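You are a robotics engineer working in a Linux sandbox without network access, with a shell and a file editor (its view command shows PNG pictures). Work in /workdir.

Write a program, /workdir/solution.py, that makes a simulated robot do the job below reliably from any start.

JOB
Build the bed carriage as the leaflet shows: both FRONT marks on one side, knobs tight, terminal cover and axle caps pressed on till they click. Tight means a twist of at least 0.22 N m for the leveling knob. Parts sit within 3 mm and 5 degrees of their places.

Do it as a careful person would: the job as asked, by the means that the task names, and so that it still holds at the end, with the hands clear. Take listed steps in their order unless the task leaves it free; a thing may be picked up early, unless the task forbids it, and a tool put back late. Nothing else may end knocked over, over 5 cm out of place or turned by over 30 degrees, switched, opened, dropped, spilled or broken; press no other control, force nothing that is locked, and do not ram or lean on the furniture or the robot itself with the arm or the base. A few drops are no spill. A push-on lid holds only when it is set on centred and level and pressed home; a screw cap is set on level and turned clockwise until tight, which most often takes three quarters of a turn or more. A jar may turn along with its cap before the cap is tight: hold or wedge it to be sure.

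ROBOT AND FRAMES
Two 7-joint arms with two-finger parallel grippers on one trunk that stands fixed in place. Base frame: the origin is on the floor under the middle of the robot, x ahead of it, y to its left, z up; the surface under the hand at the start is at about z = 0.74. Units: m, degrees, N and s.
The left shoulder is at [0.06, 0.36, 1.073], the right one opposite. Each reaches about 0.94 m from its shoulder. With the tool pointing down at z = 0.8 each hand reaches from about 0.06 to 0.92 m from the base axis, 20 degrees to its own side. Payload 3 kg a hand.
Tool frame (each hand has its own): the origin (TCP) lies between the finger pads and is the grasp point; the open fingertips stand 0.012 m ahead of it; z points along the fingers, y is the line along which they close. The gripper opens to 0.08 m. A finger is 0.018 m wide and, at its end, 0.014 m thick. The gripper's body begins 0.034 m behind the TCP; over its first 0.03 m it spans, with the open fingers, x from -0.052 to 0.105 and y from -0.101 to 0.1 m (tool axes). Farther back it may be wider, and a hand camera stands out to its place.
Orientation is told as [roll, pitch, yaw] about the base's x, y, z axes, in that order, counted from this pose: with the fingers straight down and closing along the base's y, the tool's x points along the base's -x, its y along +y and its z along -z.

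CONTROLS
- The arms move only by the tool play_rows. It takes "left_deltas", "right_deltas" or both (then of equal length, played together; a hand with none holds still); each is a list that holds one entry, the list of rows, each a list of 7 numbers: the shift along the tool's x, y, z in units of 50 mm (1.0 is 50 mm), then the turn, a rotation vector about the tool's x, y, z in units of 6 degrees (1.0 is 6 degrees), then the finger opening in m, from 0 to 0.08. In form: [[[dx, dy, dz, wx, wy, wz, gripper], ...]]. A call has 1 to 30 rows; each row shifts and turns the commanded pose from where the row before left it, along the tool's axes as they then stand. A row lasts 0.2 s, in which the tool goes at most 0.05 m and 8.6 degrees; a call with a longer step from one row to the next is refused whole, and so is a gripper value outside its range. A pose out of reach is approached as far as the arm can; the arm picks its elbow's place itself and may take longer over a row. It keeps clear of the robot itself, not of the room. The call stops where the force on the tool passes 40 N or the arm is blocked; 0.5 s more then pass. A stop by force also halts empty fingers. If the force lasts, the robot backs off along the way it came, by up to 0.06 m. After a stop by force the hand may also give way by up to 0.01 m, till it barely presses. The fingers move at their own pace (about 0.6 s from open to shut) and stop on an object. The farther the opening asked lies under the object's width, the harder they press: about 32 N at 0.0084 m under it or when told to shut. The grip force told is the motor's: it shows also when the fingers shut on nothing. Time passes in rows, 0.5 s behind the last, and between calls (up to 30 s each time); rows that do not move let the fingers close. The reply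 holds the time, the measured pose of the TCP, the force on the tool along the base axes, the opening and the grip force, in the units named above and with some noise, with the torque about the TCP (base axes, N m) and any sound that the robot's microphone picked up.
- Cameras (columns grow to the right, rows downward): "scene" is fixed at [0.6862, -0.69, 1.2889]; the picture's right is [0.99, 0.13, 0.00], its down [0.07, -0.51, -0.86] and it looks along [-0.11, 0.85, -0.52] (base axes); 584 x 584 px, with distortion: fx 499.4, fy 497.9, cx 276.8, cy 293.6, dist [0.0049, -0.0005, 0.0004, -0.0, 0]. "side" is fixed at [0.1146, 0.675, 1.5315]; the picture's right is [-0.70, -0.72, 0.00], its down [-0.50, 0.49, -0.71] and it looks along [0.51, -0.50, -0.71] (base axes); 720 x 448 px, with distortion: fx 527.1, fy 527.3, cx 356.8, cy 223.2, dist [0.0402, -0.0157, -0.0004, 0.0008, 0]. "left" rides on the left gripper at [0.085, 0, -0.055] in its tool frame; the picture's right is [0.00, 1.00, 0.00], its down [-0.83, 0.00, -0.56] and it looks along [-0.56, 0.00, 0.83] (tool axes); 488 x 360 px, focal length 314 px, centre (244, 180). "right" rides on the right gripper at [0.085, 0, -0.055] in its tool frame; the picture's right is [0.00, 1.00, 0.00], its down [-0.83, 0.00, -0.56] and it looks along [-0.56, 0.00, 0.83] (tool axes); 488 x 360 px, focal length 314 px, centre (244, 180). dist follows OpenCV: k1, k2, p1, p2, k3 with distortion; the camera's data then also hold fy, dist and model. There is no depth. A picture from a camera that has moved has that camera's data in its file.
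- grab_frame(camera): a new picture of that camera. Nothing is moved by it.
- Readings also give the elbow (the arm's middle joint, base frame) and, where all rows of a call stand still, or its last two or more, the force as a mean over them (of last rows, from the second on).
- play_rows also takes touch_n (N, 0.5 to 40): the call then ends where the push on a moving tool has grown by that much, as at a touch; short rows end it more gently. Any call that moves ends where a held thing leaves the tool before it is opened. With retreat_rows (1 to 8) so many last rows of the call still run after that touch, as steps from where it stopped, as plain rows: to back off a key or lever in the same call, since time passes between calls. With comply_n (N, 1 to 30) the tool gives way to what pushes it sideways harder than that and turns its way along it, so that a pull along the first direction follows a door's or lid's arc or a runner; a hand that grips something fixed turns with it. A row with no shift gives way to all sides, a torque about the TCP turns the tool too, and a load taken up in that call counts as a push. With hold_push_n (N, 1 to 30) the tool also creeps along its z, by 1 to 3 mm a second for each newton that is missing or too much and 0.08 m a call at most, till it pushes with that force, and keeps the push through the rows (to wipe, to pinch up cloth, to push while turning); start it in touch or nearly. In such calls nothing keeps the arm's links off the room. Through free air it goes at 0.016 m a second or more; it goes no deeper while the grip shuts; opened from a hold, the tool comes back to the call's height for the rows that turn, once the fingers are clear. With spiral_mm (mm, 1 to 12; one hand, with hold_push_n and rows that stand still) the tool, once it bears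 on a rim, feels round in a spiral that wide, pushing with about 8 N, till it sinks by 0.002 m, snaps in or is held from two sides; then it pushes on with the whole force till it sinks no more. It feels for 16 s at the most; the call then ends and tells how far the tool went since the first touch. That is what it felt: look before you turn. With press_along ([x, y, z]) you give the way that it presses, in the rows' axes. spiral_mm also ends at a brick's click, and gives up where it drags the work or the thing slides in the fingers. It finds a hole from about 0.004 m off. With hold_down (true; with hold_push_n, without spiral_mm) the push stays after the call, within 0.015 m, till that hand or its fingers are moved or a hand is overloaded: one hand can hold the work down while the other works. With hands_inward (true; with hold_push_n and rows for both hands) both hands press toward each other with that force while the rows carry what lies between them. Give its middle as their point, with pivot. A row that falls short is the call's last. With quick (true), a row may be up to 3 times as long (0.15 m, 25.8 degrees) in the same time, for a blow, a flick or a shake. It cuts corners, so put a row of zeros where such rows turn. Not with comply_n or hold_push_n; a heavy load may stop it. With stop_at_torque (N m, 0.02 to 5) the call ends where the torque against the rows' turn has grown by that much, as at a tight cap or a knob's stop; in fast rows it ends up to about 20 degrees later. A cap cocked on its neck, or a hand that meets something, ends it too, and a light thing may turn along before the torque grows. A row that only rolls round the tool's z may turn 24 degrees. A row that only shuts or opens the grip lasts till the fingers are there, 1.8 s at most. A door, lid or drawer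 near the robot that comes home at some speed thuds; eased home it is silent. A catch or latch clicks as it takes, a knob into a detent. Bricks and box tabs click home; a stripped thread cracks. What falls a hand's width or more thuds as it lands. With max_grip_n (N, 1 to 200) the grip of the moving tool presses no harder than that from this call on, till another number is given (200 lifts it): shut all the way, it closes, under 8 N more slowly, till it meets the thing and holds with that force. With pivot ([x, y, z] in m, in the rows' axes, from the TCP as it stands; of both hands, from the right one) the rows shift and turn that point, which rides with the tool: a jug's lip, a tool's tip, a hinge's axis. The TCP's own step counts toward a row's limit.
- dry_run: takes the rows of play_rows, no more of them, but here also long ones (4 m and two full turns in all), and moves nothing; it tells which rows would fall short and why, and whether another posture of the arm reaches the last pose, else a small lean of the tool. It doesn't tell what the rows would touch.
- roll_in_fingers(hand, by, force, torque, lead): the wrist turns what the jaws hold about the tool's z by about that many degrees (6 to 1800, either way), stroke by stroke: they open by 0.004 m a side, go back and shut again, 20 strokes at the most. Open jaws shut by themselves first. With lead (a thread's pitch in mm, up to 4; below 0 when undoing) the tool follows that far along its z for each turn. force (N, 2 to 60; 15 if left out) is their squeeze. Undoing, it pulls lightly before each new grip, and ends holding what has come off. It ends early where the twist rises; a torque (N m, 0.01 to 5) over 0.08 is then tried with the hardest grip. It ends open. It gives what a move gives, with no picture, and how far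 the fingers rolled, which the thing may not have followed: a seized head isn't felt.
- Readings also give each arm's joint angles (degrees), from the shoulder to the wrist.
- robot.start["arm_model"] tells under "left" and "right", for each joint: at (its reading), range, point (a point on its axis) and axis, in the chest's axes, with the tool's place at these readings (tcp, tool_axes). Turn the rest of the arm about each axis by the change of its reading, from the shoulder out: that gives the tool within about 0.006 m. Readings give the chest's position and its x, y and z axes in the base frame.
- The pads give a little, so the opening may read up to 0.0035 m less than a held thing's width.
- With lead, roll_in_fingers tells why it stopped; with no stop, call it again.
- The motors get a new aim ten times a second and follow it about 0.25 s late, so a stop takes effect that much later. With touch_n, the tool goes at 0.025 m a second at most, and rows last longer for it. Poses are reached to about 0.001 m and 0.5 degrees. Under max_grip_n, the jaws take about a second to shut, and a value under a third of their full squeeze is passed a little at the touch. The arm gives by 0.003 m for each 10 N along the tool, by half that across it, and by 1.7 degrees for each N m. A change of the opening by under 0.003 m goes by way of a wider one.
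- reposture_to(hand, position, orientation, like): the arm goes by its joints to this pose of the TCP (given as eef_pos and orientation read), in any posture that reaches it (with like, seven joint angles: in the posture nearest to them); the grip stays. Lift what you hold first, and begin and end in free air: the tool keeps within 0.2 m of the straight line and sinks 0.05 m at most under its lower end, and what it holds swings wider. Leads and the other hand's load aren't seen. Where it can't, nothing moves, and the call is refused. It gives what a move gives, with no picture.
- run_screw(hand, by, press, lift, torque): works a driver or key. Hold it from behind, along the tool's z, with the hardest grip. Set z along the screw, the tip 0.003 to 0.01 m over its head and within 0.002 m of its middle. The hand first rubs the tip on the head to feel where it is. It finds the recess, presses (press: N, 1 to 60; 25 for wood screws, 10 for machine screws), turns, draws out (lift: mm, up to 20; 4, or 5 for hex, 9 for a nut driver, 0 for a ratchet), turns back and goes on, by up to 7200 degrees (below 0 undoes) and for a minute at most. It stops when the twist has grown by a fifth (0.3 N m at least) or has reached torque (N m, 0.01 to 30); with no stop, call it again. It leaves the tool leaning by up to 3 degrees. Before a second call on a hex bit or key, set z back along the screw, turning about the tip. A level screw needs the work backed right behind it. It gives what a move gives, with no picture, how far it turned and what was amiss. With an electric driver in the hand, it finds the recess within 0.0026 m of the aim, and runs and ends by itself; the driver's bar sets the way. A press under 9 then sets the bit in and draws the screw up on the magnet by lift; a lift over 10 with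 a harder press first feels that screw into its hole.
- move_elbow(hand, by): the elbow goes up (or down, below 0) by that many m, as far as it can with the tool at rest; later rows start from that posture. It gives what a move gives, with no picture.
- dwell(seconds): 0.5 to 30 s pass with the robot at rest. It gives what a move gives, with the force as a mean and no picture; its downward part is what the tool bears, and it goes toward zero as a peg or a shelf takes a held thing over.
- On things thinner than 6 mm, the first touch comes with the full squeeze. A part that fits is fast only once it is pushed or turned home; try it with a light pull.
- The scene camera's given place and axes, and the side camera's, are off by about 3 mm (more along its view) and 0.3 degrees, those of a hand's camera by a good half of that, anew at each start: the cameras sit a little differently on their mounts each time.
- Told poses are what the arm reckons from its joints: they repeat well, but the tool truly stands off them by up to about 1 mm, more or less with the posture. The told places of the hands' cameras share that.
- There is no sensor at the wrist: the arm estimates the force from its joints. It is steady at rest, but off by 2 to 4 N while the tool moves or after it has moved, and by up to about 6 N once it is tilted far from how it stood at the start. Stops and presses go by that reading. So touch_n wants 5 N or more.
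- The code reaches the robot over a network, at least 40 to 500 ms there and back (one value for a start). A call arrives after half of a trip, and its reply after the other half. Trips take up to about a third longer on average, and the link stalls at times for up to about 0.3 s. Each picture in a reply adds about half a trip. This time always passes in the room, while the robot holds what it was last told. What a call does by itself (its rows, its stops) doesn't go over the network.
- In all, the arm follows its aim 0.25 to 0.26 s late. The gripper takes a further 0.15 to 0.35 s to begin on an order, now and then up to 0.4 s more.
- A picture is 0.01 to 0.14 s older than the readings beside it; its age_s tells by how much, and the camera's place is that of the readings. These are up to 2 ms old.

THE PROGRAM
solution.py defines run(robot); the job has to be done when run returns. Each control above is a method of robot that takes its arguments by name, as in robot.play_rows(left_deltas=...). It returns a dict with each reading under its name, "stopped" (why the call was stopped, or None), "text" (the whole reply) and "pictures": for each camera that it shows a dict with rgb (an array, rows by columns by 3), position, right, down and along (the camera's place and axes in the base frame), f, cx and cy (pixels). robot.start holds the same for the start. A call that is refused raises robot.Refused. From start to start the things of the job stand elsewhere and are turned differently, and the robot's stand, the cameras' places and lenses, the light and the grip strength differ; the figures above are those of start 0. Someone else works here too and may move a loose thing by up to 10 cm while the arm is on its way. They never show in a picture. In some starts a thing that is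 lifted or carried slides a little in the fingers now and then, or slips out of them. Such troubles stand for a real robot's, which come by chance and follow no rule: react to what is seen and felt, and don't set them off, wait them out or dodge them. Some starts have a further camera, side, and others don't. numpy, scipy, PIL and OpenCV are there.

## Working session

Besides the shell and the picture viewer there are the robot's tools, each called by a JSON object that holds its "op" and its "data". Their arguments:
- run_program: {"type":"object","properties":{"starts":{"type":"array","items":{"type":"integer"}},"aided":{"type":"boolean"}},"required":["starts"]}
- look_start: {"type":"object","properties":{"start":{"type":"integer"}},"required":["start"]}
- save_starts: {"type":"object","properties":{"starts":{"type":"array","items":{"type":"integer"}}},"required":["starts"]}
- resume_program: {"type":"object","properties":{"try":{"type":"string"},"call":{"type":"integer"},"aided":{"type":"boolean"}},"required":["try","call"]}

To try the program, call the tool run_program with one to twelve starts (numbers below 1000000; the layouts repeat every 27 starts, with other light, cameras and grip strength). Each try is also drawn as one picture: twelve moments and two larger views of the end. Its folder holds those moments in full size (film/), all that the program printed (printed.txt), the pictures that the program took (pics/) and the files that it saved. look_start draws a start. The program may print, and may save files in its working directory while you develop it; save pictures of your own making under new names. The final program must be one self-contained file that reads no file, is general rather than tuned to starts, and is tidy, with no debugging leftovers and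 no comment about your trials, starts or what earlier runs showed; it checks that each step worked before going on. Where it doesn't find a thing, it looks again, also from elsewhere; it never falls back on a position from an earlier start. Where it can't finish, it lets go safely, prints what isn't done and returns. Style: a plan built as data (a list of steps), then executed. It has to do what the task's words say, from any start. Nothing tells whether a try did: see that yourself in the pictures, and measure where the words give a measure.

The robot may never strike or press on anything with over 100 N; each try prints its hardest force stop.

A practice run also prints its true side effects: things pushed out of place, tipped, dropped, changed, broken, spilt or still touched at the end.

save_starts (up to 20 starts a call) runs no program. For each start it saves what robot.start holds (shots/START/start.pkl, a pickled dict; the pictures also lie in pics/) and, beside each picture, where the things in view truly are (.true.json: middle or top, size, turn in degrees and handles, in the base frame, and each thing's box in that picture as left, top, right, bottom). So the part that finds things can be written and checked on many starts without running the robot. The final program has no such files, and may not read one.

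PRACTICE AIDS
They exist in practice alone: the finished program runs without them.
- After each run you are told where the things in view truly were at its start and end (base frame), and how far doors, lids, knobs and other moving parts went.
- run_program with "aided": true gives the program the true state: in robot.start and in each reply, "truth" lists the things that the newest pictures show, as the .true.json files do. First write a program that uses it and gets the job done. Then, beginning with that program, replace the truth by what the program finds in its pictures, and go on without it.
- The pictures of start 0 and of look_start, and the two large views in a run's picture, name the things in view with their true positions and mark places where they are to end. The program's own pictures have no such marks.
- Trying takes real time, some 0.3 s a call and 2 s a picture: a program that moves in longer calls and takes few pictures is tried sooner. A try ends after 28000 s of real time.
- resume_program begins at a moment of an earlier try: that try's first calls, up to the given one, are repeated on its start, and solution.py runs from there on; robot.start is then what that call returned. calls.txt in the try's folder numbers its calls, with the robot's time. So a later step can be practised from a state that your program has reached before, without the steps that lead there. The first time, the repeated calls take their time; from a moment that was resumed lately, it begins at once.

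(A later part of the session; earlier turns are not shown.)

```bash
cd /workdir && cut -c1-260 runs/011_start1/printed.txt | head -190
```

```text
[14 c14] stock plate (578,232) | cover (455,-20) | spacer (501,316) (493,40) (628,62) (429,-146) | knob (466,-194) (544,-265) (469,-362) (553,-362) | wheel (484,-68) (541,-476) (622,-409) | cap (620,-311) (636,-229) (736,-369)
[14 c14] bed [609.2 -90.8 753. ] 0.04 stand (array([ 12., 252., -13.]), 0.0) leaflet (array([ 111. , -179.3,  -13. ]), array([245.4, 230.7, -13. ])) mounts [array([-0.8, -1.1,  1.7]), array([ 2.6, -0.7,  1.7])]
[24 c18]      r 7 {'touch_n': 8} [454.7 -19.4 754.7] [0.0, -0.2, 64.6] F [0.5, 0.0, 1.3] o 0.04 
[25 c19]   picked terminal cover right lean 0 shift 0 tip 3 yaw 65>0 cost 2.5 [454.8 -19.5 740. ] err [-0.2 -0.5  0. ] tilt 0 yaw -24.0 foot 0.74 o 0.0306
[28 c21]   bed local [-0.   0.1  0.9] 0.02 0.75
[28 c21]   load moved [-1.5 -0.6 -0. ] [ 0. -0.  0.] 0.77 err [-2.  -0.8 -0.1] tilt 0 yaw -89.0 foot 0.771
[30 c22]      r 9 {'touch_n': 5} [679.9 -89.8 775. ] [0.3, 0.0, 0.2] F [-0.2, 0.2, -0.4] o 0.0306 ['row 8: TOUCH']
[32 c23]      r 3 {'hold_push_n': 10} [679.6 -90.2 767.7] [-0.1, -0.4, 0.2] F [1.3, 0.5, 1.0] o 0.0306 ['went: [-0.0004, -0.0003, -0.0008]', 'heard: snap', 'row 3: SANK; SYNC']
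[32 c23]   on at [-0.1 -0.1 -0.1] click True
[35 c26]   seated True [1.3 0.5 0. ] 0.98 err [-0.8 -0.7  0. ] tilt 0 yaw -89.0 foot 0.753
done: terminal cover at (69, 0)
[40 c30]      r 6 {'touch_n': 8} [ 429.2 -146.7  757.7] [0.0, -0.2, 29.9] F [0.8, -0.7, 0.3] o 0.0245 
[42 c31]   picked silicone spacer right lean 0 shift 0 tip 6 yaw 30>30 cost 1.5 [ 428.8 -146.5  740. ] err [-1.2 -0.5  0. ] tilt 0 yaw -87.0 foot 0.74 o 0.0155
[44 c33]   bed local [1.4 1.1 0.1] 0.03 0.83
[44 c33]   load moved [-1.5 -0.9 -0. ] [ 0.  0. -0.] 0.6 err [-1.7 -1.3  0.3] tilt 0 yaw -86.0 foot 0.795
[46 c34]      r 19 {'touch_n': 5} [673.7 -21.  806.3] [0.1, -0.2, 29.9] F [0.5, -0.4, 0.6] o 0.0151 ['row 6: TOUCH']
[52 c35]      r 3 {'hold_push_n': 10} [672.1 -22.  771.7] [-0.2, -0.4, 29.9] F [0.8, 0.4, 1.1] o 0.0151 ['went: [-0.0015, -0.0011, -0.0343]', 'row 3: SANK; SYNC']
[52 c35]   on at [-0.6 -0.3  0.9] click False
[54 c38]   seated True [0.4 0.3 0. ] 0.85 err [-0.9 -0.7  0. ] tilt 0 yaw -86.0 foot 0.753
done: silicone spacer at (62, 68)
[60 c42]      r 6 {'touch_n': 8} [627.3  63.5 757.8] [-0.1, -0.1, 60.1] F [0.3, -0.1, 1.0] o 0.0245 
[61 c43]   picked silicone spacer right lean 0 shift 0 tip 6 yaw 60>15 cost 1.8 [627.1  63.5 740. ] err [-0.9 -0.5  0. ] tilt 0 yaw -39.0 foot 0.74 o 0.0155
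[63 c45]   bed local [ 1.4 -0.6  0. ] 0.01 0.81
[63 c45]   load moved [ 0. -0.  0.] [ 0.  0. -0.] 0.69 err [-0.3 -0.6 -0.4] tilt 0 yaw -84.0 foot 0.796
[65 c46]      r 19 {'touch_n': 5} [ 672.7 -159.   803.9] [-0.1, 0.0, 14.9] F [-0.4, -0.9, 0.2] o 0.0155 ['row 7: TOUCH']
[71 c47]      r 3 {'hold_push_n': 10} [ 671.5 -159.   770.1] [-0.1, -0.5, 14.9] F [-0.2, -1.1, 1.5] o 0.0155 ['went: [-0.0014, -0.0001, -0.0337]', 'row 3: SANK; SYNC']
[71 c47]   on at [ 0.3 -0.3 -0.6] click False
[73 c50]   seated True [-0.2 -0.5  0. ] 0.9 err [-0.8  0.3  0. ] tilt 0 yaw -84.0 foot 0.753
done: silicone spacer at (62, -68)
[79 c54]      r 7 {'touch_n': 8} [492.7  41.4 757.9] [-0.1, 0.2, 15.1] F [1.3, -0.3, -0.1] o 0.0245 
[80 c55]   picked silicone spacer right lean 0 shift 0 tip 6 yaw 15>15 cost 1.8 [492.1  41.  740. ] err [-0.9  0.   0. ] tilt 0 yaw -113.0 foot 0.74 o 0.0155
[83 c57]   bed local [-0.9 -1.  -0. ] -0.07 1.0
[83 c57]   load moved [-0.4  0.   0. ] [-0. -0. -0.] 0.54 err [-0.8 -0.1 -0.1] tilt 0 yaw -114.0 foot 0.796
[88 c58]      r 19 {'touch_n': 5} [ 547.4 -159.2  770.7] [-0.1, 0.1, 15.1] F [2.2, 1.7, 2.4] o 0.0155 
[88 c58]   on at [-0.9 -0.6 -0.1] click False
[90 c61]   seated True [-0.3 -0.7  0. ] 0.92 err [-0.8  0.2  0. ] tilt 0 yaw -113.0 foot 0.753
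done: silicone spacer at (-62, -68)
[100 c66]      l 6 {'touch_n': 8} [500.8 315.6 757.3] [0.0, 0.3, -15.2] F [0.7, -0.4, 0.2] o 0.0248 
[101 c67]   picked silicone spacer left lean 0 shift 0 tip 6 yaw -15>-30 cost 1.9 [500.9 316.  740. ] err [ 0.9 -1.   0. ] tilt 0 yaw 169.0 foot 0.74 o 0.0155
[104 c69]   bed local [0.1 0.  0. ] -0.11 1.0
[104 c69]   load moved [-0.1 -0.1 -0. ] [-0.  0.  0.] 0.56 err [ 0.4 -1.3 -0.1] tilt 0 yaw 156.0 foot 0.796
[106 c70]      l 19 {'touch_n': 5} [547.5 -22.7 802.8] [0.1, -0.1, -30.0] F [2.1, -0.2, 0.1] o 0.0155 ['row 7: TOUCH']
[114 c71]      l 3 {'hold_push_n': 10} [549.  -21.9 769.7] [-0.2, 0.2, -30.2] F [0.2, 1.2, 2.5] o 0.0155 ['went: [0.0014, 0.0008, 0.0]', 'row 3: SANK; SYNC']
[114 c71]   on at [ 1.8  0.7 -0.5] click False
[117 c74]   seated True [2.1 0.9 0. ] 0.67 err [-1.9 -1.8  0. ] tilt 0 yaw 156.0 foot 0.753
done: silicone spacer at (-62, 68)
[123 c78]      l 9 {'touch_n': 8} [562.3 250.  763.1] [-10.5, -0.4, -46.3] F [1.9, -0.6, -0.5] o 0.0659 
[125 c79]   picked carriage plate left lean 0 shift -24 tip -3 yaw -46>-180 cost 3.8 [577.8 232.1 755.1] err [ 0.7 -1.  -0.7] tilt 11 yaw 44.0 foot 0.74 o 0.0536
[130 c81]   bed local [2.5 0.3 1.7] -0.16 0.52
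[130 c81]   load moved [-0.2  0.   0.5] [ 0.1 -0.2  0.2] 0.86 err [-0.5 -0.4  0.2] tilt 0 yaw -90.0 foot 0.797
[132 c82]      l 12 {'touch_n': 5} [636.4 -91.  796.5] [0.1, 0.2, 179.7] F [0.5, -0.3, -1.5] o 0.0536 ['row 7: TOUCH']
[136 c83]      l 3 {'hold_push_n': 10} [634.2 -91.3 779.2] [0.1, 1.6, 179.8] F [-0.1, 0.2, -2.8] o 0.0536 ['went: [-0.0022, -0.0003, -0.0171]', 'row 3: SANK; SYNC']
[136 c83]   on at [ 1.6 -0.5 -0.6] click False
[138 c86]   seated True [ 2.2 -0.9  0.9] 0.6 err [-1.8  0.2  0.5] tilt 0 yaw -90.0 foot 0.771
done: carriage plate at (0, 0)
[149 c91]      r 7 {'touch_n': 8} [ 552.7 -363.5  755. ] [-0.2, -0.1, 0.2] F [0.2, 0.3, 0.9] o 0.045 
[151 c92]   picked leveling knob right lean 0 shift 0 tip 3 yaw -0>30 cost 0.4 [ 551.9 -362.9  740. ] err [-1.1  0.1  0. ] tilt 0 yaw -118.0 foot 0.74 o 0.0353
[154 c94]   bed local [ 1.2 -0.9  0.2] -0.11 0.85
[154 c94]   load moved [ 0.1  0.1 -0. ] [-0. -0. -0.] 0.85 err [-0.8 -0.5 -0.4] tilt 2 yaw -88.0 foot 0.795
[156 c95]      r 8 {'touch_n': 5} [672.  -22.7 795.5] [-0.2, 0.1, 30.0] F [-0.2, 1.6, 3.2] o 0.0353 
[156 c95]   on at [ 0.3 -0.3 -0.2] click False
[172 c99]      r 26 {'stop_at_torque': 0.25} [671.4 -23.5 789.3] [0.4, 0.1, -130.7] F [1.1, -0.6, 1.7] o 0.0461 
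[182 c101]      r 26 {'stop_at_torque': 0.25} [671.6 -23.4 789.3] [0.5, 0.0, -130.7] F [1.4, 0.1, -0.2] o 0.0461 
[190 c103]      r 26 {'stop_at_torque': 0.25} [672.1 -23.1 789.9] [0.5, 0.0, -130.6] F [0.1, -2.1, 0.6] o 0.0464 
[197 c105]      r 26 {'stop_at_torque': 0.25} [671.8 -22.6 790.7] [0.5, -0.1, -130.6] F [2.3, -1.2, 0.8] o 0.0464 
[204 c107]      r 26 {'stop_at_torque': 0.25} [671.4 -23.2 790.9] [0.5, -0.1, -130.6] F [0.8, -0.4, 0.0] o 0.0464 
[212 c109]      r 26 {'stop_at_torque': 0.25} [670.8 -22.5 790.7] [0.4, 0.1, -130.7] F [0.6, 0.4, 0.1] o 0.0461 
[219 c111]      r 26 {'stop_at_torque': 0.25} [671.4 -22.6 790.6] [0.5, 0.0, -130.7] F [1.1, -0.7, 0.7] o 0.0461 
[224 c113]      r 26 {'stop_at_torque': 0.25} [671.4 -23.3 790.1] [-0.1, 0.0, 29.4] F [-0.1, -2.8, 1.3] o 0.0349 ['row 11: the torque grew by the amount asked; SYNC']
[234 c116]      r 19 {'stop_at_torque': 0.34} [671.7 -22.8 790.5] [-0.2, 0.1, -142.0] F [1.7, -2.4, -1.3] o 0.0349 ['row 6: the torque grew by the amount asked; SYNC']
[237 c119]   seated True [ 0.4 -0.2  0. ] 0.48 err [-0.9 -0.7  5. ] tilt 0 yaw -113.0 foot 0.776
done: leveling knob at (62, 68)
[247 c123]      r 7 {'touch_n': 8} [ 543.1 -265.3  754.7] [-0.2, -0.1, 15.0] F [0.5, -1.3, 0.6] o 0.045 
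[248 c124]   picked leveling knob right lean 0 shift 0 tip 3 yaw 15>15 cost 0.2 [ 542.7 -265.   740. ] err [-1.3  0.   0. ] tilt 0 yaw -73.0 foot 0.74 o 0.0353
[250 c126]   bed local [ 1.6 -0.3 -0.1] 0.05 0.52
[250 c126]   load moved [ 0.2 -0.  -0. ] [-0. -0. -0.] 0.62 err [-1.1 -0.9  0.3] tilt 0 yaw -73.0 foot 0.796
[252 c127]      r 8 {'touch_n': 5} [ 673.4 -159.1  802.4] [0.1, -0.1, 15.3] F [-0.7, -1.1, 0.3] o 0.0353 ['row 6: TOUCH']
[255 c128]      r 3 {'hold_push_n': 10} [ 672.1 -158.8  795. ] [0.2, -0.4, 15.3] F [-0.4, -2.0, 1.5] o 0.0353 ['went: [-0.0014, -0.0001, -0.0068]', 'row 3: SANK; SYNC']
[255 c128]   on at [ 1.  -0.1 -0.7] click False
[270 c132]      r 26 {'stop_at_torque': 0.25} [ 672.5 -158.7  790.8] [0.3, 0.1, -141.1] F [0.6, -0.5, 0.4] o 0.0461 
[278 c134]      r 26 {'stop_at_torque': 0.25} [ 672.8 -159.3  790.4] [0.1, 0.1, -141.5] F [1.6, -1.5, 0.8] o 0.0461 
[285 c136]      r 26 {'stop_at_torque': 0.25} [ 672.2 -159.1  791. ] [0.1, 0.1, -141.3] F [0.8, -0.3, 0.9] o 0.0461 
[292 c138]      r 26 {'stop_at_torque': 0.25} [ 672.6 -158.1  790.6] [0.1, 0.1, -141.2] F [0.6, 0.2, 0.6] o 0.0461 
[300 c140]      r 26 {'stop_at_torque': 0.25} [ 672.2 -158.1  790.8] [0.1, 0.1, -141.1] F [0.6, -1.2, -0.3] o 0.0461 
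[309 c142]      r 26 {'stop_at_torque': 0.25} [ 671.8 -157.7  790.2] [0.2, 0.2, -141.0] F [0.9, -0.2, 1.3] o 0.0461 
[316 c144]      r 26 {'stop_at_torque': 0.25} [ 672.9 -159.   789.8] [-0.2, 0.0, -141.1] F [1.5, 0.0, 0.1] o 0.0464 
[321 c146]      r 26 {'stop_at_torque': 0.25} [ 672.5 -158.3  790.5] [0.2, -0.1, 23.3] F [-0.2, 0.7, 0.1] o 0.0353 ['row 11: the torque grew by the amount asked; SYNC']
[334 c149]      r 19 {'stop_at_torque': 0.34} [ 672.3 -158.5  789.6] [0.1, 0.1, -141.2] F [0.1, -0.7, -0.1] o 0.0461 
[336 c151]      r 26 {'stop_at_torque': 0.25} [ 672.  -158.7  790.1] [0.1, 0.2, -146.3] F [2.0, 1.6, 3.2] o 0.0353 ['row 3: the torque grew by the amount asked; SYNC']
[341 c154]      r 19 {'stop_at_torque': 0.34} [ 671.7 -158.6  790.2] [-0.1, -0.1, -154.1] F [0.8, -0.7, 0.4] o 0.0349 ['row 7: the torque grew by the amount asked; SYNC']
[343 c157]   seated True [-0.5 -0.3  0. ] 0.46 err [-0.8 -0.7  5. ] tilt 0 yaw -125.0 foot 0.776
done: leveling knob at (62, -68)
[350 c158]    OFF AIM right [ 1.  -1.   0.8] 0.2 [ 450.4 -480.4 1000.3] [0. 0. 0.] 0.348
[358 c162]      l 6 {'touch_n': 8} [ 467.  -195.3  754.2] [0.2, 0.0, -44.7] F [-0.2, -0.8, -0.1] o 0.0446 
[360 c163]   picked leveling knob left lean 0 shift 0 tip 3 yaw -45>-45 cost 0.2 [ 466.4 -194.6  740. ] err [-0.6 -0.6  0. ] tilt 0 yaw -106.0 foot 0.74 o 0.0353
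[362 c165]   bed local [ 1.7 -0.5  0. ] -0.0 0.57
[362 c165]   load moved [ 0.2 -0.8 -0. ] [-0. -0. -0.] 0.75 err [-0.3 -1.1 -0.2] tilt 1 yaw -106.0 foot 0.797
[364 c166]      l 8 {'touch_n': 5} [ 549.7 -159.4  801.1] [0.1, 0.3, -44.8] F [0.2, -0.5, -0.1] o 0.0353 ['row 6: TOUCH']
[366 c167]      l 3 {'hold_push_n': 10} [ 548.5 -158.9  794.5] [0.1, 0.0, -44.8] F [-0.3, 0.4, 0.9] o 0.0353 ['went: [-0.0011, 0.0007, -0.0064]', 'row 3: SANK; SYNC']
[366 c167]   on at [ 0.8 -0.3 -0.6] click False
[379 c171]      l 26 {'stop_at_torque': 0.25} [ 548.8 -159.   790.8] [-0.2, 0.0, 58.5] F [1.1, 0.5, 0.1] o 0.0461 
[386 c173]      l 26 {'stop_at_torque': 0.25} [ 548.7 -158.6  790.4] [-0.2, 0.0, 58.7] F [-0.5, -1.4, -0.2] o 0.0464 
[395 c175]      l 26 {'stop_at_torque': 0.25} [ 548.6 -158.9  791.1] [-0.3, 0.1, 58.9] F [-0.5, -1.4, 0.1] o 0.0461 
[402 c177]      l 26 {'stop_at_torque': 0.25} [ 548.6 -158.8  790.7] [0.1, 0.2, 58.9] F [1.6, 0.2, -2.1] o 0.0461 
[410 c179]      l 26 {'stop_at_torque': 0.25} [ 547.6 -159.1  790.6] [0.0, 0.1, 58.5] F [0.6, -0.1, -0.3] o 0.0461 
[420 c181]      l 26 {'stop_at_torque': 0.25} [ 548.  -159.2  790.5] [0.1, 0.2, 58.3] F [1.7, -0.1, 0.5] o 0.0461 
[428 c183]      l 26 {'stop_at_torque': 0.25} [ 548.1 -159.5  790.6] [0.2, 0.1, 58.8] F [1.3, 0.2, -1.7] o 0.0461 
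[435 c185]      l 26 {'stop_at_torque': 0.25} [ 548.  -159.5  790.2] [0.0, 0.2, 58.4] F [0.6, -1.2, -0.3] o 0.0457 
[438 c187]      l 26 {'stop_at_torque': 0.25} [ 548.  -159.2  790.4] [0.0, 0.2, 53.2] F [4.0, -1.5, -1.5] o 0.0353 ['row 3: the torque grew by the amount asked; SYNC']
[442 c190]      l 19 {'stop_at_torque': 0.34} [ 547.9 -159.   790.7] [0.0, 0.2, 49.4] F [-0.6, -0.4, 1.0] o 0.0349 ['row 5: the torque grew by the amount asked; SYNC']
[445 c193]   seated False [1.1 0.  0. ] 0.44 err [-0.8 -0.8  5. ] tilt 0 yaw -139.0 foot 0.776
leveling knob at (-62, -68): the leveling knob is not seen in its place
[458 c207]    OFF AIM right [ 1.7 -0.3 -0.2] 0.3 [ 514.  -420.9 1044. ] [ 0. 10.  0.] 0.449
[458 c208] stock plate  | cover  | spacer  | knob (469,-362) | wheel (484,-69) (541,-475) (622,-408) | cap (620,-311) (636,-229) (736,-369)
[465 c212]      r 6 {'touch_n': 8} [ 469.7 -361.9  755.3] [0.0, -0.2, 0.3] F [0.6, -0.9, 0.9] o 0.045 
[466 c213]   picked leveling knob right lean 0 shift 0 tip 3 yaw -0>15 cost 0.3 [ 468.2 -361.8  740. ] err [-0.8  0.2  0. ] tilt 0 yaw -118.0 foot 0.74 o 0.0353
[468 c214]      r 8 {} [ 525.6 -215.3  834.7] [-0.1, 0.2, 11.1] F [0.9, 0.6, 0.2] o 0.0 ['row 7: the held thing left the tool; SYNC']
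leveling knob at (-62, -68): the leveling knob left the fingers
[471 c216]    OFF AIM right [-0.6 -1.7  0.3] 0.2 [ 525.4 -216.   855.1] [-0.1  0.2 11.1] 0.4
[472 c218]    TRUTH new leveling knob [0.477, -0.459, 0.747] tilt 180
[484 c229] stock plate  | cover  | spacer  | knob (476,-459) | wheel (482,-69) (541,-476) (622,-408) | cap (620,-311) (636,-228) (736,-369)
leveling knob at (-62, -68): the leveling knob can no longer be taken where it was seen
[506 c247] stock plate  | cover  | spacer  | knob (476,-459) | wheel (483,-69) (541,-475) (621,-408) | cap (620,-310) (636,-228) (736,-369)
leveling knob at (-62, -68): the leveling knob can no longer be taken where it was seen
[527 c265] stock plate  | cover  | spacer  | knob (476,-460) | wheel (483,-68) (540,-475) (621,-408) | cap (620,-311) (636,-229) (736,-369)
stopped, because leveling knob at (-62, -68) failed each time; not done: leveling knob at (-62, -68); leveling knob at (-62, 68); guide wheel at (27, 20); guide wheel at (0, -20); guide wheel at (-27, 20); axle cap at (27, 20); axle cap at (0, -20); axle cap a
[530 c267] wall 970
```

```bash
cd /workdir && cut -c1-230 runs/011_start2/printed.txt | grep -v "stop_at_torque': 0.25}.* $" | head -130
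```

```text
[18 c14] stock plate (674,373) | cover (520,101) | spacer (552,217) (583,174) (824,125) (512,36) | knob (512,-98) (504,-178) (650,-200?) (662,-261?) | wheel (537,-19) (558,-206) (783,-176) | cap (818,-67) (741,-168) (689,-328)
[18 c14] bed [659.2  10.4 753. ] 0.06 stand (array([ 12., 254., -13.]), 0.0) leaflet (array([ 225.1, -274. ,  -13. ]), array([206.4, 126. , -13. ])) mounts [array([-0.7,  0.7,  0.1]), array([ 0.4, -0.7, -1.2])]
[30 c18]      r 6 {'touch_n': 8} [520.9  99.9 755. ] [0.2, 0.0, -18.4] F [-0.1, 0.9, 1.4] o 0.04 
[31 c19]   picked terminal cover right lean 0 shift 0 tip 3 yaw -18>0 cost 2.8 [520.7  99.  740. ] err [ 0.7 -0.   0. ] tilt 0 yaw -108.0 foot 0.74 o 0.0306
[34 c21]   bed local [ 0.8 -0.7  0.8] 0.05 0.6
[34 c21]   load moved [-1.3 -0.5 -0. ] [0. 0. 0.] 0.48 err [-0.3  0.1  0.9] tilt 0 yaw -90.0 foot 0.771
[37 c22]      r 9 {'touch_n': 5} [729.8  11.1 776.1] [0.1, 0.0, 0.1] F [0.1, 0.2, 0.7] o 0.0306 ['row 8: TOUCH']
[40 c23]      r 3 {'hold_push_n': 10} [729.2  10.4 768. ] [0.1, 0.0, 0.0] F [1.1, 1.0, 1.5] o 0.0306 ['went: [-0.0009, -0.0007, -0.0074]', 'heard: snap', 'row 3: SANK; SYNC']
[40 c23]   on at [ 0.1 -0.5  0. ] click True
[43 c26]   seated True [ 1.5 -0.4  0. ] 0.94 err [-0.8  0.5  0. ] tilt 0 yaw -90.0 foot 0.753
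done: terminal cover at (69, 0)
[56 c31]      l 7 {'touch_n': 8} [552.1 215.5 758.1] [-0.1, -0.3, -15.4] F [0.9, -0.7, 1.4] o 0.0248 
[58 c32]   picked silicone spacer left lean 0 shift 0 tip 6 yaw -15>-15 cost 1.5 [552.4 216.5 740. ] err [0.4 0.5 0. ] tilt 0 yaw 0.0 foot 0.74 o 0.0156
[61 c33]    OFF AIM left [-0.9 -1.3  1.3] 0.6 [720.7  77.9 814. ] [  0.    0.  -14.9] 0.633
[61 c34]   bed local [1.8 1.4 0. ] 0.05 0.71
[61 c34]   load moved [-0.1  0.7  0. ] [-0.  0.  0.] 0.62 err [-0.2  0.2  0. ] tilt 0 yaw -3.0 foot 0.797
[66 c35]      l 19 {'touch_n': 5} [722.3  78.1 771.8] [-0.2, -0.3, -15.4] F [0.7, -0.9, 0.3] o 0.0156 
[66 c35]   on at [1.2 0.2 0.5] click False
[69 c38]   seated True [ 1.2 -0.1  0. ] 0.65 err [-1.8  0.5  0. ] tilt 0 yaw -3.0 foot 0.753
done: silicone spacer at (62, 68)
[77 c42]      l 7 {'touch_n': 8} [511.1  36.7 757.4] [-0.1, -0.1, -30.3] F [-0.3, -2.0, -0.3] o 0.0246 
[78 c43]   picked silicone spacer left lean 0 shift 0 tip 6 yaw -30>-30 cost 1.6 [511.5  37.  740. ] err [0.5 1.  0. ] tilt 0 yaw 136.0 foot 0.74 o 0.0156
[81 c45]   bed local [ 2.1 -0.7  0. ] 0.03 0.8
[81 c45]   load moved [0.4 0.2 0. ] [ 0. -0. -0.] 0.65 err [-0.2  0.3 -0.4] tilt 0 yaw 138.0 foot 0.797
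[84 c46]      l 19 {'touch_n': 5} [722.3 -59.4 804.8] [-0.1, -0.2, -30.3] F [1.0, -0.7, 0.6] o 0.0156 ['row 7: TOUCH']
[90 c47]      l 3 {'hold_push_n': 10} [722.1 -58.6 790. ] [-0.1, -0.7, -30.3] F [-0.4, -0.7, 2.4] o 0.0156 ['went: [-0.0007, 0.0009, -0.0147]', 'row 3: SANK; SYNC']
[91 c49]   bed local [0. 0. 0.] 0.06 0.0
[91 c49]   load moved [ 0.2 -0.1 -0. ] [ 0. -0.  0.] 0.6 err [ 0.2 -0.1  0.3] tilt 0 yaw 140.0 foot 0.795
[96 c50]      l 19 {'touch_n': 5} [720.9 -57.9 776.8] [0.1, 0.2, -29.8] F [0.3, -1.0, 1.0] o 0.0156 ['row 18: TOUCH']
[101 c51]      l 3 {'hold_push_n': 10} [721.8 -57.2 770.1] [0.0, -0.2, -30.0] F [0.4, -0.6, 3.0] o 0.0156 ['went: [0.0004, 0.0008, -0.0068]', 'row 3: SANK; SYNC']
[101 c51]   on at [ 1.2  0.4 -0.2] click False
[104 c54]   seated True [1.1 0.5 0. ] 0.77 err [-0.7 -0.5  0. ] tilt 0 yaw 140.0 foot 0.753
done: silicone spacer at (62, -68)
[113 c58]      l 6 {'touch_n': 8} [582.6 173.6 756.6] [-0.1, -0.1, -60.0] F [1.6, -1.9, 0.1] o 0.0247 
[115 c59]   picked silicone spacer left lean 0 shift 0 tip 6 yaw -60>-45 cost 1.9 [582.8 173.8 740. ] err [-0.2  0.8  0. ] tilt 0 yaw -20.0 foot 0.74 o 0.0153
[118 c61]   bed local [-0.1 -0.5  0. ] 0.14 0.94
[118 c61]   load moved [ 1.6 -0.7 -0. ] [-0.  0. -0.] 0.54 err [ 0.8 -0.6 -0.3] tilt 0 yaw -5.0 foot 0.797
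[121 c62]      l 19 {'touch_n': 5} [596.6 -57.1 802.3] [-0.2, 0.1, -45.0] F [-0.9, 0.4, -0.1] o 0.0153 ['row 7: TOUCH']
[130 c63]      l 3 {'hold_push_n': 10} [598.6 -57.7 767.7] [-0.2, 0.1, -45.3] F [-0.7, -1.0, 0.8] o 0.0155 ['went: [0.002, -0.0003, -0.0012]', 'row 3: SANK; SYNC']
[130 c63]   on at [ 2.8 -0.8 -1.8] click False
[133 c66]   seated True [1.4 0.2 0. ] 0.79 err [-1.7  0.3  0. ] tilt 0 yaw -4.0 foot 0.753
done: silicone spacer at (-62, -68)
[141 c70]      l 7 {'touch_n': 8} [824.7 123.8 758.1] [-0.2, -10.1, -15.0] F [0.7, -0.8, 1.3] o 0.0244 
[143 c71]   picked silicone spacer left lean -10 shift 0 tip 6 yaw -15>-30 cost 3.1 [825.3 123.8 740. ] err [ 0.3 -0.2  0. ] tilt 0 yaw -143.0 foot 0.74 o 0.0156
[146 c73]   bed local [ 0.3  0.7 -0. ] -0.01 0.99
[146 c73]   load moved [ 0.2  0.8 -0. ] [0. 0. 0.] 0.48 err [ 0.   0.2 -0.3] tilt 0 yaw -158.0 foot 0.797
[149 c74]      l 19 {'touch_n': 5} [597.2  78.2 804.6] [-0.2, -9.9, -29.7] F [-0.2, -1.5, 2.1] o 0.0156 ['row 7: TOUCH']
[158 c75]      l 3 {'hold_push_n': 10} [598.9  77.8 770.3] [0.0, -9.7, -30.0] F [-0.1, -1.4, 3.0] o 0.0156 ['went: [0.0011, -0.0006, -0.0008]', 'row 3: SANK; SYNC']
[158 c75]   on at [ 2.3  0.  -1. ] click False
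[161 c78]   seated True [ 1.8 -0.1  0. ] 0.67 err [-1.8  0.3  0. ] tilt 0 yaw -161.0 foot 0.753
done: silicone spacer at (-62, 68)
[169 c82]      l 9 {'touch_n': 8} [676.6 373.  762.4] [-0.8, 7.2, 23.2] F [0.4, -1.6, 1.0] o 0.066 
[171 c83]   picked carriage plate left lean 0 shift 0 tip 1 yaw 23>-180 cost 3.3 [674.5 372.3 749. ] err [ 0.1  1.1 -0.6] tilt 7 yaw 113.0 foot 0.74 o 0.0536
[177 c84]      l 30 {} [666.  144.8 857.4] [-0.1, 2.4, -104.7] F [-0.1, -2.2, 1.2] o 0.0 ['row 22: the held thing left the tool; SYNC']
carriage plate at (0, 0): the carriage plate left the fingers
[197 c99] stock plate (645,155) | cover  | spacer  | knob (512,-97) (504,-178) (650,-200?) (661,-261?) | wheel (536,-19) (557,-205) (783,-176) | cap (818,-67) (741,-168) (689,-329)
[208 c103]      r 10 {'touch_n': 8} [645.4 153.  761.2] [0.8, -1.5, 74.0] F [0.3, 1.3, 1.4] o 0.066 
[210 c104]   picked carriage plate right lean 0 shift 0 tip -7 yaw 74>0 cost 0.9 [645.1 153.6 756.1] err [ 0.2  0.2 -0.4] tilt 2 yaw -16.0 foot 0.753 o 0.0536
[214 c106]   bed local [ 0.  -0.7  0.9] 0.03 0.58
[214 c106]   load moved [ 1.8 -0.3  3.5] [ 0.2 -6.3 -0. ] 0.89 err [-0.2 -0.3  3.9] tilt 1 yaw -90.0 foot 0.795
[217 c107]      r 13 {'touch_n': 5} [657.8   9.7 796.6] [-0.2, 6.1, 0.2] F [-0.1, 1.4, -1.1] o 0.0537 ['row 6: TOUCH']
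[220 c108]      r 3 {'hold_push_n': 10} [659.1   9.5 785. ] [5.0, 6.4, 1.1] F [-0.6, 0.0, 2.0] o 0.0538 ['went: [0.0004, -0.0007, -0.0103]', 'row 3: SANK; SYNC']
[221 c110]   bed local [-0.2 -0.5  1.2] -0.08 0.79
[221 c110]   load moved [-1.6  0.7 -1.4] [ 1.4 -3.   0.2] 0.99 err [-0.5 -0.2  1.9] tilt 1 yaw -90.0 foot 0.791
[225 c111]      r 11 {'touch_n': 5} [659.5  10.2 776.2] [-1.8, 9.0, -0.2] F [-0.9, -0.6, 1.4] o 0.0538 ['row 11: TOUCH']
[225 c111]   on at [0.4 0.1 1.8] click False
[228 c114]   seated True [ 0.3 -0.3 -0.4] 0.72 err [0.2 0.4 0.5] tilt 0 yaw -90.0 foot 0.771
done: carriage plate at (0, 0)
[242 c119]      l 6 {'touch_n': 8} [511.8 -96.4 754.5] [0.2, 0.1, -45.0] F [0.0, 0.5, 0.0] o 0.0447 
[244 c120]   picked leveling knob left lean 0 shift 0 tip 3 yaw -45>-30 cost 0.4 [511.1 -96.4 740. ] err [-0.9  0.6  0. ] tilt 0 yaw -116.0 foot 0.74 o 0.035
[246 c121]      l 10 {} [634.    5.7 834.7] [0.0, 0.3, -36.3] F [2.3, 0.9, 0.2] o 0.0 ['row 8: the held thing left the tool; SYNC']
leveling knob at (62, 68): the leveling knob left the fingers
[249 c123]    OFF AIM left [-1.6 -1.1 -0.3] 0.3 [633.3   5.2 854.9] [  0.    0.3 -36.3] 0.587
[251 c125]    TRUTH new leveling knob [0.511, -0.112, 0.747] tilt 180
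[261 c131]    OFF AIM right [ 1.9 -0.2 -0.1] 0.5 [ 564.2  -19.7 1044. ] [ 0. 10.  0.] 0.582
[266 c136] stock plate  | cover  | spacer  | knob (511,-111) (503,-178) (650,-200?) (661,-261?) | wheel (537,-19) (558,-205) (783,-176) | cap (818,-67) (741,-168) (689,-329)
[280 c143]      l 7 {'touch_n': 8} [ 503.4 -176.9  754.7] [-0.1, 0.1, -44.7] F [-0.5, 0.1, 1.3] o 0.045 
[282 c144]   picked leveling knob left lean 0 shift 0 tip 3 yaw -45>-30 cost 0.5 [ 503.3 -176.8  740. ] err [-0.7  1.2  0. ] tilt 0 yaw -90.0 foot 0.74 o 0.035
[285 c146]   bed local [0. 0. 0.] 0.06 0.23
[285 c146]   load moved [0.1 0.1 0. ] [-0.  0.  0.] 0.69 err [-1.   1.  -0.4] tilt 1 yaw -75.0 foot 0.795
[288 c147]      l 8 {'touch_n': 5} [721.1  77.8 795.4] [-0.1, -0.2, -29.8] F [-0.4, -1.2, 1.4] o 0.035 ['row 8: TOUCH']
[288 c147]   on at [-0.  -0.6 -0.4] click False
[357 c165]      l 26 {'stop_at_torque': 0.25} [721.5  77.2 790.4] [-0.1, 0.1, -120.7] F [1.9, 0.2, 0.2] o 0.0351 ['row 11: the torque grew by the amount asked; SYNC']
[372 c168]      l 19 {'stop_at_torque': 0.34} [721.6  78.  790.4] [0.0, 0.0, 82.2] F [0.1, -2.4, 1.7] o 0.0463 
[376 c170]      l 26 {'stop_at_torque': 0.25} [721.2  77.8 790.5] [0.0, -0.2, 51.2] F [0.1, -1.5, 1.6] o 0.0351 ['row 4: the torque grew by the amount asked; SYNC']
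[381 c173]      l 19 {'stop_at_torque': 0.34} [722.1  77.8 790.5] [0.0, -0.1, 79.1] F [0.3, -0.3, 0.5] o 0.035 ['row 4: the torque grew by the amount asked; SYNC']
[384 c176]   seated False [0.9 0.3 0. ] 0.44 err [-0.8  0.5  5. ] tilt 0 yaw -107.0 foot 0.776
leveling knob at (62, 68): the leveling knob is not seen in its place
[405 c191] stock plate  | cover  | spacer  | knob (511,-111) (650,-200?) (661,-261?) | wheel (536,-18) (558,-205) (783,-176) | cap (818,-67) (741,-168) (689,-328)
[420 c198]      l 7 {'touch_n': 8} [ 646.9 -198.4  757.2] [-0.2, -9.9, -44.9] F [1.2, -1.4, 2.7] o 0.0449 
[422 c199]   picked leveling knob left lean -10 shift 0 tip 3 yaw -45>-30 cost 1.6 [ 647.3 -198.4  740. ] err [-0.7  0.6  0. ] tilt 0 yaw -121.0 foot 0.74 o 0.0348
[425 c201]   bed local [0. 0. 0.] 0.06 0.27
[425 c201]   load moved [0.2 0.6 0. ] [ 0. -0. -0.] 0.58 err [-0.9  0.6  0.3] tilt 1 yaw -106.0 foot 0.795
[427 c202]      l 7 {'touch_n': 5} [720.5  78.1 806.8] [-0.1, -10.0, -29.8] F [0.4, -1.1, 1.3] o 0.035 ['row 4: TOUCH']
[445 c203]      l 3 {'hold_push_n': 10} [721.4  78.7 805.5] [0.0, -10.2, -28.6] F [1.8, -1.2, 8.1] o 0.0348 ['went: [0.0006, 0.0008, -0.0014]']
[446 c204]    OFF AIM left [-0.3 -0.4 -4.3] 1.0 [720.7  78.1 813. ] [  0.  -10.  -29.9] 0.6
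[446 c205]   bed local [0. 0. 0.] 0.06 0.25
[446 c205]   load moved [ 4.5 -2.2 -0. ] [ 0.  0. -0.] 0.44 err [ 4.3 -1.1 -2.3] tilt 0 yaw -109.0 foot 0.794
[448 c206]      l 9 {'touch_n': 5} [715.6  80.1 805.1] [-0.2, -9.8, -30.9] F [0.5, -1.8, 0.5] o 0.0348 ['row 5: TOUCH']
[466 c207]      l 3 {'hold_push_n': 10} [721.9  81.3 804.8] [-0.1, -9.9, -30.8] F [0.0, 3.2, 9.9] o 0.0348 ['went: [0.0059, 0.0016, -0.0004]']
[467 c208]    OFF AIM left [-1.3 -0.9 -3.2] 0.4 [716.3  80.3 813. ] [  0.  -10.  -29.9] 0.595
[467 c209]   bed local [0. 0. 0.] 0.06 0.25
[467 c209]   load moved [0. 0. 0.] [0. 0. 0.] 0.4 err [ 3.9 -1.4 -2.2] tilt 0 yaw -108.0 foot 0.795
[470 c210]      l 8 {'touch_n': 5} [715.2  78.8 804.7] [-0.1, -9.9, -30.3] F [1.3, -0.6, 1.2] o 0.0348 ['row 6: TOUCH']
[487 c211]      l 3 {'hold_push_n': 10} [720.9  77.8 804.6] [0.0, -10.0, -30.3] F [0.5, 3.3, 8.4] o 0.0348 ['went: [0.0058, -0.0012, -0.0001]']
[488 c212]    OFF AIM left [-1.4 -1.2 -3.6] 0.3 [716.2  80.2 813. ] [  0.  -10.  -29.9] 0.595
leveling knob at (62, 68): the leveling knob did not go on
[495 c215]      l 8 {'touch_n': 6} [509.7  47.3 754.9] [-0.1, -9.9, -29.8] F [0.6, -1.7, 2.7] o 0.0348 
[501 c220]    TRUTH new leveling knob [0.51, 0.047, 0.747] tilt 0
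[511 c226]    OFF AIM right [ 0.3 -1.5 -0.4] 0.4 [ 563.5  -20.3 1043.9] [ 0. 10.  0.] 0.582
[517 c231] stock plate  | cover  | spacer  | knob (511,47) (511,-111) (661,-261?) | wheel (536,-18) (558,-205) (783,-176) | cap (818,-67) (741,-168) (689,-328)
[530 c236]      l 6 {'touch_n': 8} [509.7  47.7 755.1] [0.0, -0.2, -30.0] F [1.1, -0.2, -0.1] o 0.0449 
[532 c237]   picked leveling knob left lean 0 shift 0 tip 3 yaw -30>-30 cost 0.3 [509.4  48.  740. ] err [-0.6  1.   0. ] tilt 0 yaw -108.0 foot 0.74 o 0.035
[534 c239]   bed local [0. 0. 0.] 0.06 0.22
[534 c239]   load moved [0.5 0.2 0. ] [0. 0. 0.] 0.65 err [-0.2  0.9 -0.4] tilt 1 yaw -108.0 foot 0.796
[537 c240]      l 8 {'touch_n': 5} [720.3  77.7 804.9] [0.0, -0.2, -30.0] F [1.4, -0.7, 0.0] o 0.035 ['row 5: TOUCH']
[554 c241]      l 3 {'hold_push_n': 10} [721.6  78.2 804.3] [0.1, -0.4, -29.5] F [2.3, 2.8, 8.5] o 0.035 ['went: [0.0009, 0.0005, -0.0006]']
[556 c242]    OFF AIM left [-2.1 -1.2 -3. ] 0.8 [721.   78.1 811. ] [  0.    0.  -29.9] 0.633
[556 c243]   bed local [0. 0. 0.] 0.06 0.22
[556 c243]   load moved [ 2.2 -0.6 -0. ] [ 0.  0. -0.] 0.6 err [ 1.2 -0.3 -1. ] tilt 1 yaw -109.0 foot 0.794
[558 c244]      l 8 {'touch_n': 5} [717.3  77.5 804.3] [0.0, 0.5, -30.6] F [0.5, 0.7, -0.7] o 0.035 ['row 5: TOUCH']
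[576 c245]      l 3 {'hold_push_n': 10} [719.   71.3 804.2] [0.1, 0.0, -30.5] F [3.8, 0.5, 7.5] o 0.035 ['went: [0.0013, -0.0061, -0.0001]']
[577 c246]    OFF AIM left [-2.8 -0.8 -4.6] 0.5 [718.9  78.6 811. ] [  0.    0.  -29.9] 0.631
[577 c247]   bed local [0. 0. 0.] 0.06 0.22
[577 c247]   load moved [-0.2  0.2  0. ] [-0.  0.  0.] 0.58 err [ 1.3 -0.1 -1.6] tilt 0 yaw -109.0 foot 0.792
[579 c248]      l 8 {'touch_n': 5} [716.8  78.  804.1] [-0.3, 0.3, -30.0] F [1.5, -1.0, 0.5] o 0.035 ['row 4: TOUCH']
[596 c249]      l 3 {'hold_push_n': 10} [723.1  80.1 804.3] [0.1, 0.2, -29.7] F [-0.4, 3.4, 9.3] o 0.0348 ['went: [0.0061, 0.002, 0.0]']
[598 c250]    OFF AIM left [-1.3 -2.1 -3.5] 0.4 [719.1  78.4 811. ] [  0.    0.  -29.9] 0.631
leveling knob at (62, 68): the leveling knob did not go on
[604 c253]      l 8 {'touch_n': 6} [512.3  45.9 754.4] [-0.3, 0.1, -30.0] F [0.5, 0.1, 0.9] o 0.035 ['row 8: TOUCH']
```

```bash
cd /workdir && cut -c1-230 runs/011_start0/printed.txt | head -70; ls runs/011_start0 | head -20; sed -n 205,220p runs/011_start1/calls.txt | cut -c1-250
```

```text
[19 c14] stock plate (678,489) | cover (678,272) | spacer (629,594) (753,239) | knob (540,-82) (653,-33) (525,-189) (604,-152) | wheel (510,82) (792,43) (686,-260) | cap (604,-62) (701,-56) (787,-174)
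[19 c14] bed [658.5 111.5 753. ] 0.07 stand (array([ 12., 252., -13.]), 0.0) leaflet (array([ 263.3, -264.2,  -13. ]), array([130.7, 155.8, -13. ])) mounts [array([ 0.7,  0.2, -0.9]), array([ 0.1, -0.5, -0.7])]
[32 c19]      l 7 {'touch_n': 8} [677.6 272.7 754.4] [0.1, 0.0, -69.5] F [-1.0, -1.0, 0.7] o 0.04 
[33 c20]   picked terminal cover left lean 0 shift 0 tip 3 yaw -70>0 cost 2.8 [677.6 272.2 740. ] err [-0.4  1.2  0. ] tilt 0 yaw 21.0 foot 0.74 o 0.0306
[37 c22]   bed local [ 0.  -1.   1.7] 0.04 0.88
[37 c22]   load moved [0. 0. 0.] [0. 0. 0.] 0.17 err [-1.2 -0.8  5.3] tilt 1 yaw 90.0 foot 0.766
[40 c23]      l 8 {'touch_n': 5} [727.2 110.5 772.2] [0.0, -0.4, 0.3] F [-1.4, -1.1, -0.4] o 0.0304 ['heard: snap', 'row 8: TOUCH']
[40 c23]   on at [ 0.2 -1.1  4.7] click True
[43 c26]   seated True [ 1.3 -0.5  0. ] 0.9 err [-1.5  1.6  0. ] tilt 0 yaw 90.0 foot 0.753
done: terminal cover at (69, 0)
[50 c30]      l 7 {'touch_n': 8} [752.7 240.3 757.2] [0.1, 0.1, 44.6] F [-1.1, -1.7, 0.3] o 0.0254 
[52 c31]   picked silicone spacer left lean 0 shift 0 tip 6 yaw 45>-15 cost 1.9 [752.4 239.3 740. ] err [-0.6  0.3  0. ] tilt 0 yaw 87.0 foot 0.74 o 0.0155
[56 c33]   bed local [1.5 0.4 0. ] 0.03 0.75
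[56 c33]   load moved [ 0.8  0.1 -0. ] [0. 0. 0.] 0.71 err [ 0.6  0.  -0.9] tilt 0 yaw 31.0 foot 0.797
[58 c34]      l 19 {'touch_n': 5} [722.  179.7 803.8] [-0.1, 0.3, -15.3] F [-0.3, -2.4, 0.3] o 0.0155 ['row 7: TOUCH']
[63 c35]      l 3 {'hold_push_n': 10} [722.  178.8 769.6] [-0.1, 0.1, -15.3] F [-0.8, 0.6, 0.1] o 0.0155 ['went: [-0.0003, -0.0002, -0.0333]', 'row 3: SANK; SYNC']
[63 c35]   on at [ 1.6 -0.5 -0.8] click False
[66 c38]   seated True [1.  0.1 0. ] 0.81 err [-1.6  0.6  0. ] tilt 0 yaw 31.0 foot 0.753
done: silicone spacer at (62, 68)
[74 c42]      l 6 {'touch_n': 8} [628.4 594.1 757.2] [0.0, -0.1, -15.3] F [-0.5, -1.5, 0.0] o 0.0244 
[76 c43]   picked silicone spacer left lean 0 shift 0 tip 6 yaw -15>-30 cost 2.2 [628.4 594.1 740. ] err [-0.6  0.1  0. ] tilt 0 yaw 165.0 foot 0.74 o 0.0153
[80 c45]   bed local [ 2.2 -1.5  0.1] -0.09 0.83
[80 c45]   load moved [ 1.5 -0.3  0. ] [0. 0. 0.] 0.73 err [ 1.5 -0.9 -0.7] tilt 0 yaw 150.0 foot 0.797
[83 c46]      l 19 {'touch_n': 5} [721.1  42.2 802.4] [-0.1, -0.3, -29.9] F [-0.7, -1.1, 0.5] o 0.0153 ['row 8: TOUCH']
[91 c47]      l 3 {'hold_push_n': 10} [720.2  42.8 768.8] [0.2, -0.9, -29.9] F [0.5, -0.8, 1.9] o 0.0153 ['went: [-0.001, 0.0002, -0.0003]', 'row 3: SANK; SYNC']
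[91 c47]   on at [ 1.4 -1.2 -1.2] click False
[94 c50]   seated True [-0.  -0.7  0. ] 0.81 err [-0.4  1.6  0. ] tilt 0 yaw 150.0 foot 0.753
done: silicone spacer at (62, -68)
[113 c63] stock plate (678,489) | cover  | spacer  | knob (541,-83) (653,-33) (525,-189) (604,-152) | wheel (510,82) (791,42) (686,-260) | cap (604,-62) (701,-56) (787,-174)
[125 c68]      l 10 {'touch_n': 8} [678.5 488.  757.1] [0.0, 6.5, -47.2] F [-1.4, 0.9, 0.3] o 0.066 
[127 c69]   picked carriage plate left lean 0 shift 0 tip -7 yaw -47>-180 cost 2.5 [678.1 488.1 752.3] err [ 0.1 -0.1 -0.3] tilt 6 yaw 43.0 foot 0.744 o 0.0537
[136 c71]      l 8 {'touch_n': 6} [671.  364.  763.2] [-0.2, 0.1, 180.0] F [-1.0, 0.8, 0.3] o 0.0536 ['row 8: TOUCH']
[160 c85] stock plate (671,365) | cover  | spacer (646,541) | knob (540,-83) (652,-34) (525,-189) (603,-152) | wheel (510,81) (791,42) (687,-261) | cap (604,-63) (700,-57) (788,-174)
[171 c90]      l 6 {'touch_n': 8} [645.3 540.9 757. ] [-0.1, 0.4, 14.8] F [-0.9, 0.3, 0.0] o 0.0244 
[173 c91]   picked silicone spacer left lean 0 shift 0 tip 6 yaw 15>-30 cost 1.9 [645.4 541.  740. ] err [-0.6 -0.   0. ] tilt 0 yaw 80.0 foot 0.74 o 0.0155
[177 c93]   bed local [-0.2 -1.9  0. ] -0.1 0.91
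[177 c93]   load moved [ 0.7 -0.3  0. ] [-0. -0.  0.] 0.77 err [ 0.8 -0.5 -1. ] tilt 0 yaw 34.0 foot 0.798
[180 c94]      l 19 {'touch_n': 5} [596.7  42.2 802.9] [-0.2, 0.1, -29.7] F [-0.2, -1.1, 0.4] o 0.0155 ['row 8: TOUCH']
[191 c95]      l 3 {'hold_push_n': 10} [598.6  42.2 769.3] [-0.3, 0.3, -29.9] F [-1.8, -0.7, 0.9] o 0.0155 ['went: [0.0018, 0.0, -0.0003]', 'row 3: SANK; SYNC']
[191 c95]   on at [ 2.7 -1.7 -1.1] click False
[194 c98]   seated True [ 1.8 -0.9  0. ] 0.83 err [-2.4  1.4  0. ] tilt 0 yaw 35.0 foot 0.753
done: silicone spacer at (-62, -68)
[212 c111] stock plate (671,365) | cover  | spacer  | knob (540,-82) (652,-33) (525,-189) (604,-152) | wheel (509,82) (790,43) (686,-260) | cap (604,-62) (700,-56) (787,-174)
[224 c116]      l 10 {'touch_n': 8} [670.7 364.5 770.7] [0.1, -0.2, -0.1] F [-1.5, -1.2, 0.9] o 0.0658 
[226 c117]   picked carriage plate left lean 0 shift 0 tip 1 yaw -0>0 cost 1.3 [670.1 364.7 758.2] err [-1.   0.7  0.7] tilt 0 yaw -90.0 foot 0.758 o 0.0536
[231 c119]      l 8 {'touch_n': 6} [664.7 536.  752.8] [0.0, -0.1, 0.0] F [-0.4, -1.6, -0.3] o 0.0536 ['row 8: TOUCH']
[236 c122]    TRUTH new carriage plate [0.664, 0.536, 0.754] tilt 0
[248 c128]    OFF AIM right [ 1.6 -0.3  1.3] 0.4 [ 603.3   81.4 1044.7] [ 0. 10.  0.] 0.668
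[253 c133] stock plate (664,537) | cover  | spacer  | knob (540,-82) (653,-33) (525,-189) (604,-152) | wheel (510,81) (791,42) (687,-260) | cap (604,-62) (701,-56) (788,-174)
[275 c146] stock plate (664,537) | cover  | spacer  | knob (540,-82) (652,-33) (603,-153) | wheel (791,42) (686,-261) | cap (604,-62) (700,-56) (787,-174)
silicone spacer at (-62, 68): no silicone spacer was found that can be taken
[283 c149]    OFF AIM left [ 0.3 -0.3 -1.8] 0.4 [ 562.8  231.4 1043.3] [-0. 10.  0.] 0.504
[299 c161] stock plate (664,537) | cover  | spacer  | knob (540,-82) (652,-33) (525,-189) (604,-152) | wheel (509,82) (791,43) (686,-260) | cap (604,-62) (700,-56) (787,-174)
[317 c174] stock plate (664,537) | cover  | spacer  | knob (540,-83) (653,-33) (525,-190) (604,-153) | wheel (510,82) (791,43) (687,-261) | cap (604,-62) (700,-56) (787,-174)
[338 c187] stock plate (665,537) | cover  | spacer  | knob (540,-82) (653,-33) (525,-189) (604,-152) | wheel (510,81) (791,42) (687,-260) | cap (604,-62) (700,-56) (788,-173)
[357 c200] stock plate (664,537) | cover  | spacer  | knob (540,-83) (653,-33) (525,-189) (604,-152) | wheel (510,81) (791,42) (687,-261) | cap (604,-62) (701,-56) (788,-174)
[378 c213] stock plate (664,538) | cover  | spacer  | knob (540,-82) (652,-33) (603,-153) | wheel (791,43) (687,-261) | cap (604,-62) (700,-56) (788,-174)
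silicone spacer at (-62, 68): no silicone spacer was found that can be taken
[401 c228] stock plate (665,538) | cover  | spacer  | knob (540,-82) (653,-33) (525,-189) (604,-152) | wheel (510,82) (791,43) (686,-260) | cap (604,-62) (700,-56) (788,-173)
[416 c236]    OFF AIM right [ 1.1 -0.8 -1.2] 0.2 [ 563.1   81.1 1043.6] [ 0. 10.  0.] 0.637
[421 c241] stock plate (664,537) | cover  | spacer  | knob (541,-82) (653,-32) (525,-189) (604,-152) | wheel (510,82) (791,43) (686,-261) | cap (604,-62) (701,-56) (787,-174)
[436 c248]    OFF AIM right [-1.3  0.3  1.3] 0.2 [ 449.4 -479.9 1000.5] [ 0.  0. -0.] 0.347
[444 c254] stock plate (664,537) | cover  | spacer  | knob (540,-82) (653,-33) (525,-189) (604,-152) | wheel (510,82) (792,43) (687,-260) | cap (604,-62) (700,-56) (788,-174)
[466 c267] stock plate (664,537) | cover  | spacer  | knob (540,-82) (652,-33) (525,-189) (603,-152) | wheel (510,81) (791,42) (687,-261) | cap (604,-62) (701,-56) (787,-174)
[480 c274]    OFF AIM right [-1.6  0.5  1.1] 0.1 [ 449.3 -479.8 1000.5] [0. 0. 0.] 0.346
[488 c280] stock plate (664,537) | cover  | spacer  | knob (540,-82) (652,-33) (603,-152) | wheel (792,42) (687,-261) | cap (604,-62) (701,-56) (788,-174)
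silicone spacer at (-62, 68): no silicone spacer was found that can be taken
[510 c295] stock plate (664,537) | cover  | spacer  | knob (541,-82) (653,-33) (525,-189) (604,-152) | wheel (509,81) (791,42) (687,-261) | cap (604,-62) (701,-56) (788,-174)
[524 c302]    OFF AIM right [-0.7  0.6  1.6] 0.4 [ 449.7 -479.7 1000.7] [0. 0. 0.] 0.347
[531 c308] stock plate (664,537) | cover  | spacer  | knob (540,-82) (653,-33) (525,-189) (604,-152) | wheel (510,82) (792,43) (687,-260) | cap (604,-62) (701,-56) (788,-174)
calls.txt
film
film.png
pics
printed.txt
solution.py
v003.pkl
v005.pkl
v007.pkl
v010.pkl
v012.pkl
v014.pkl
v017.pkl
v022.pkl
v026.pkl
v028.pkl
v033.pkl
v038.pkl
v040.pkl
v045.pkl
205 457.0 s play_rows
206 457.0 s grab_frame
207 458.4 s play_rows
208 458.5 s grab_frame
209 461.5 s play_rows
210 461.5 s grab_frame
211 462.9 s play_rows
212 464.7 s play_rows
213 466.3 s play_rows
214 468.3 s play_rows
215 469.4 s play_rows
216 470.6 s play_rows
217 472.1 s play_rows
218 472.2 s grab_frame
219 473.6 s play_rows
220 473.8 s grab_frame
```

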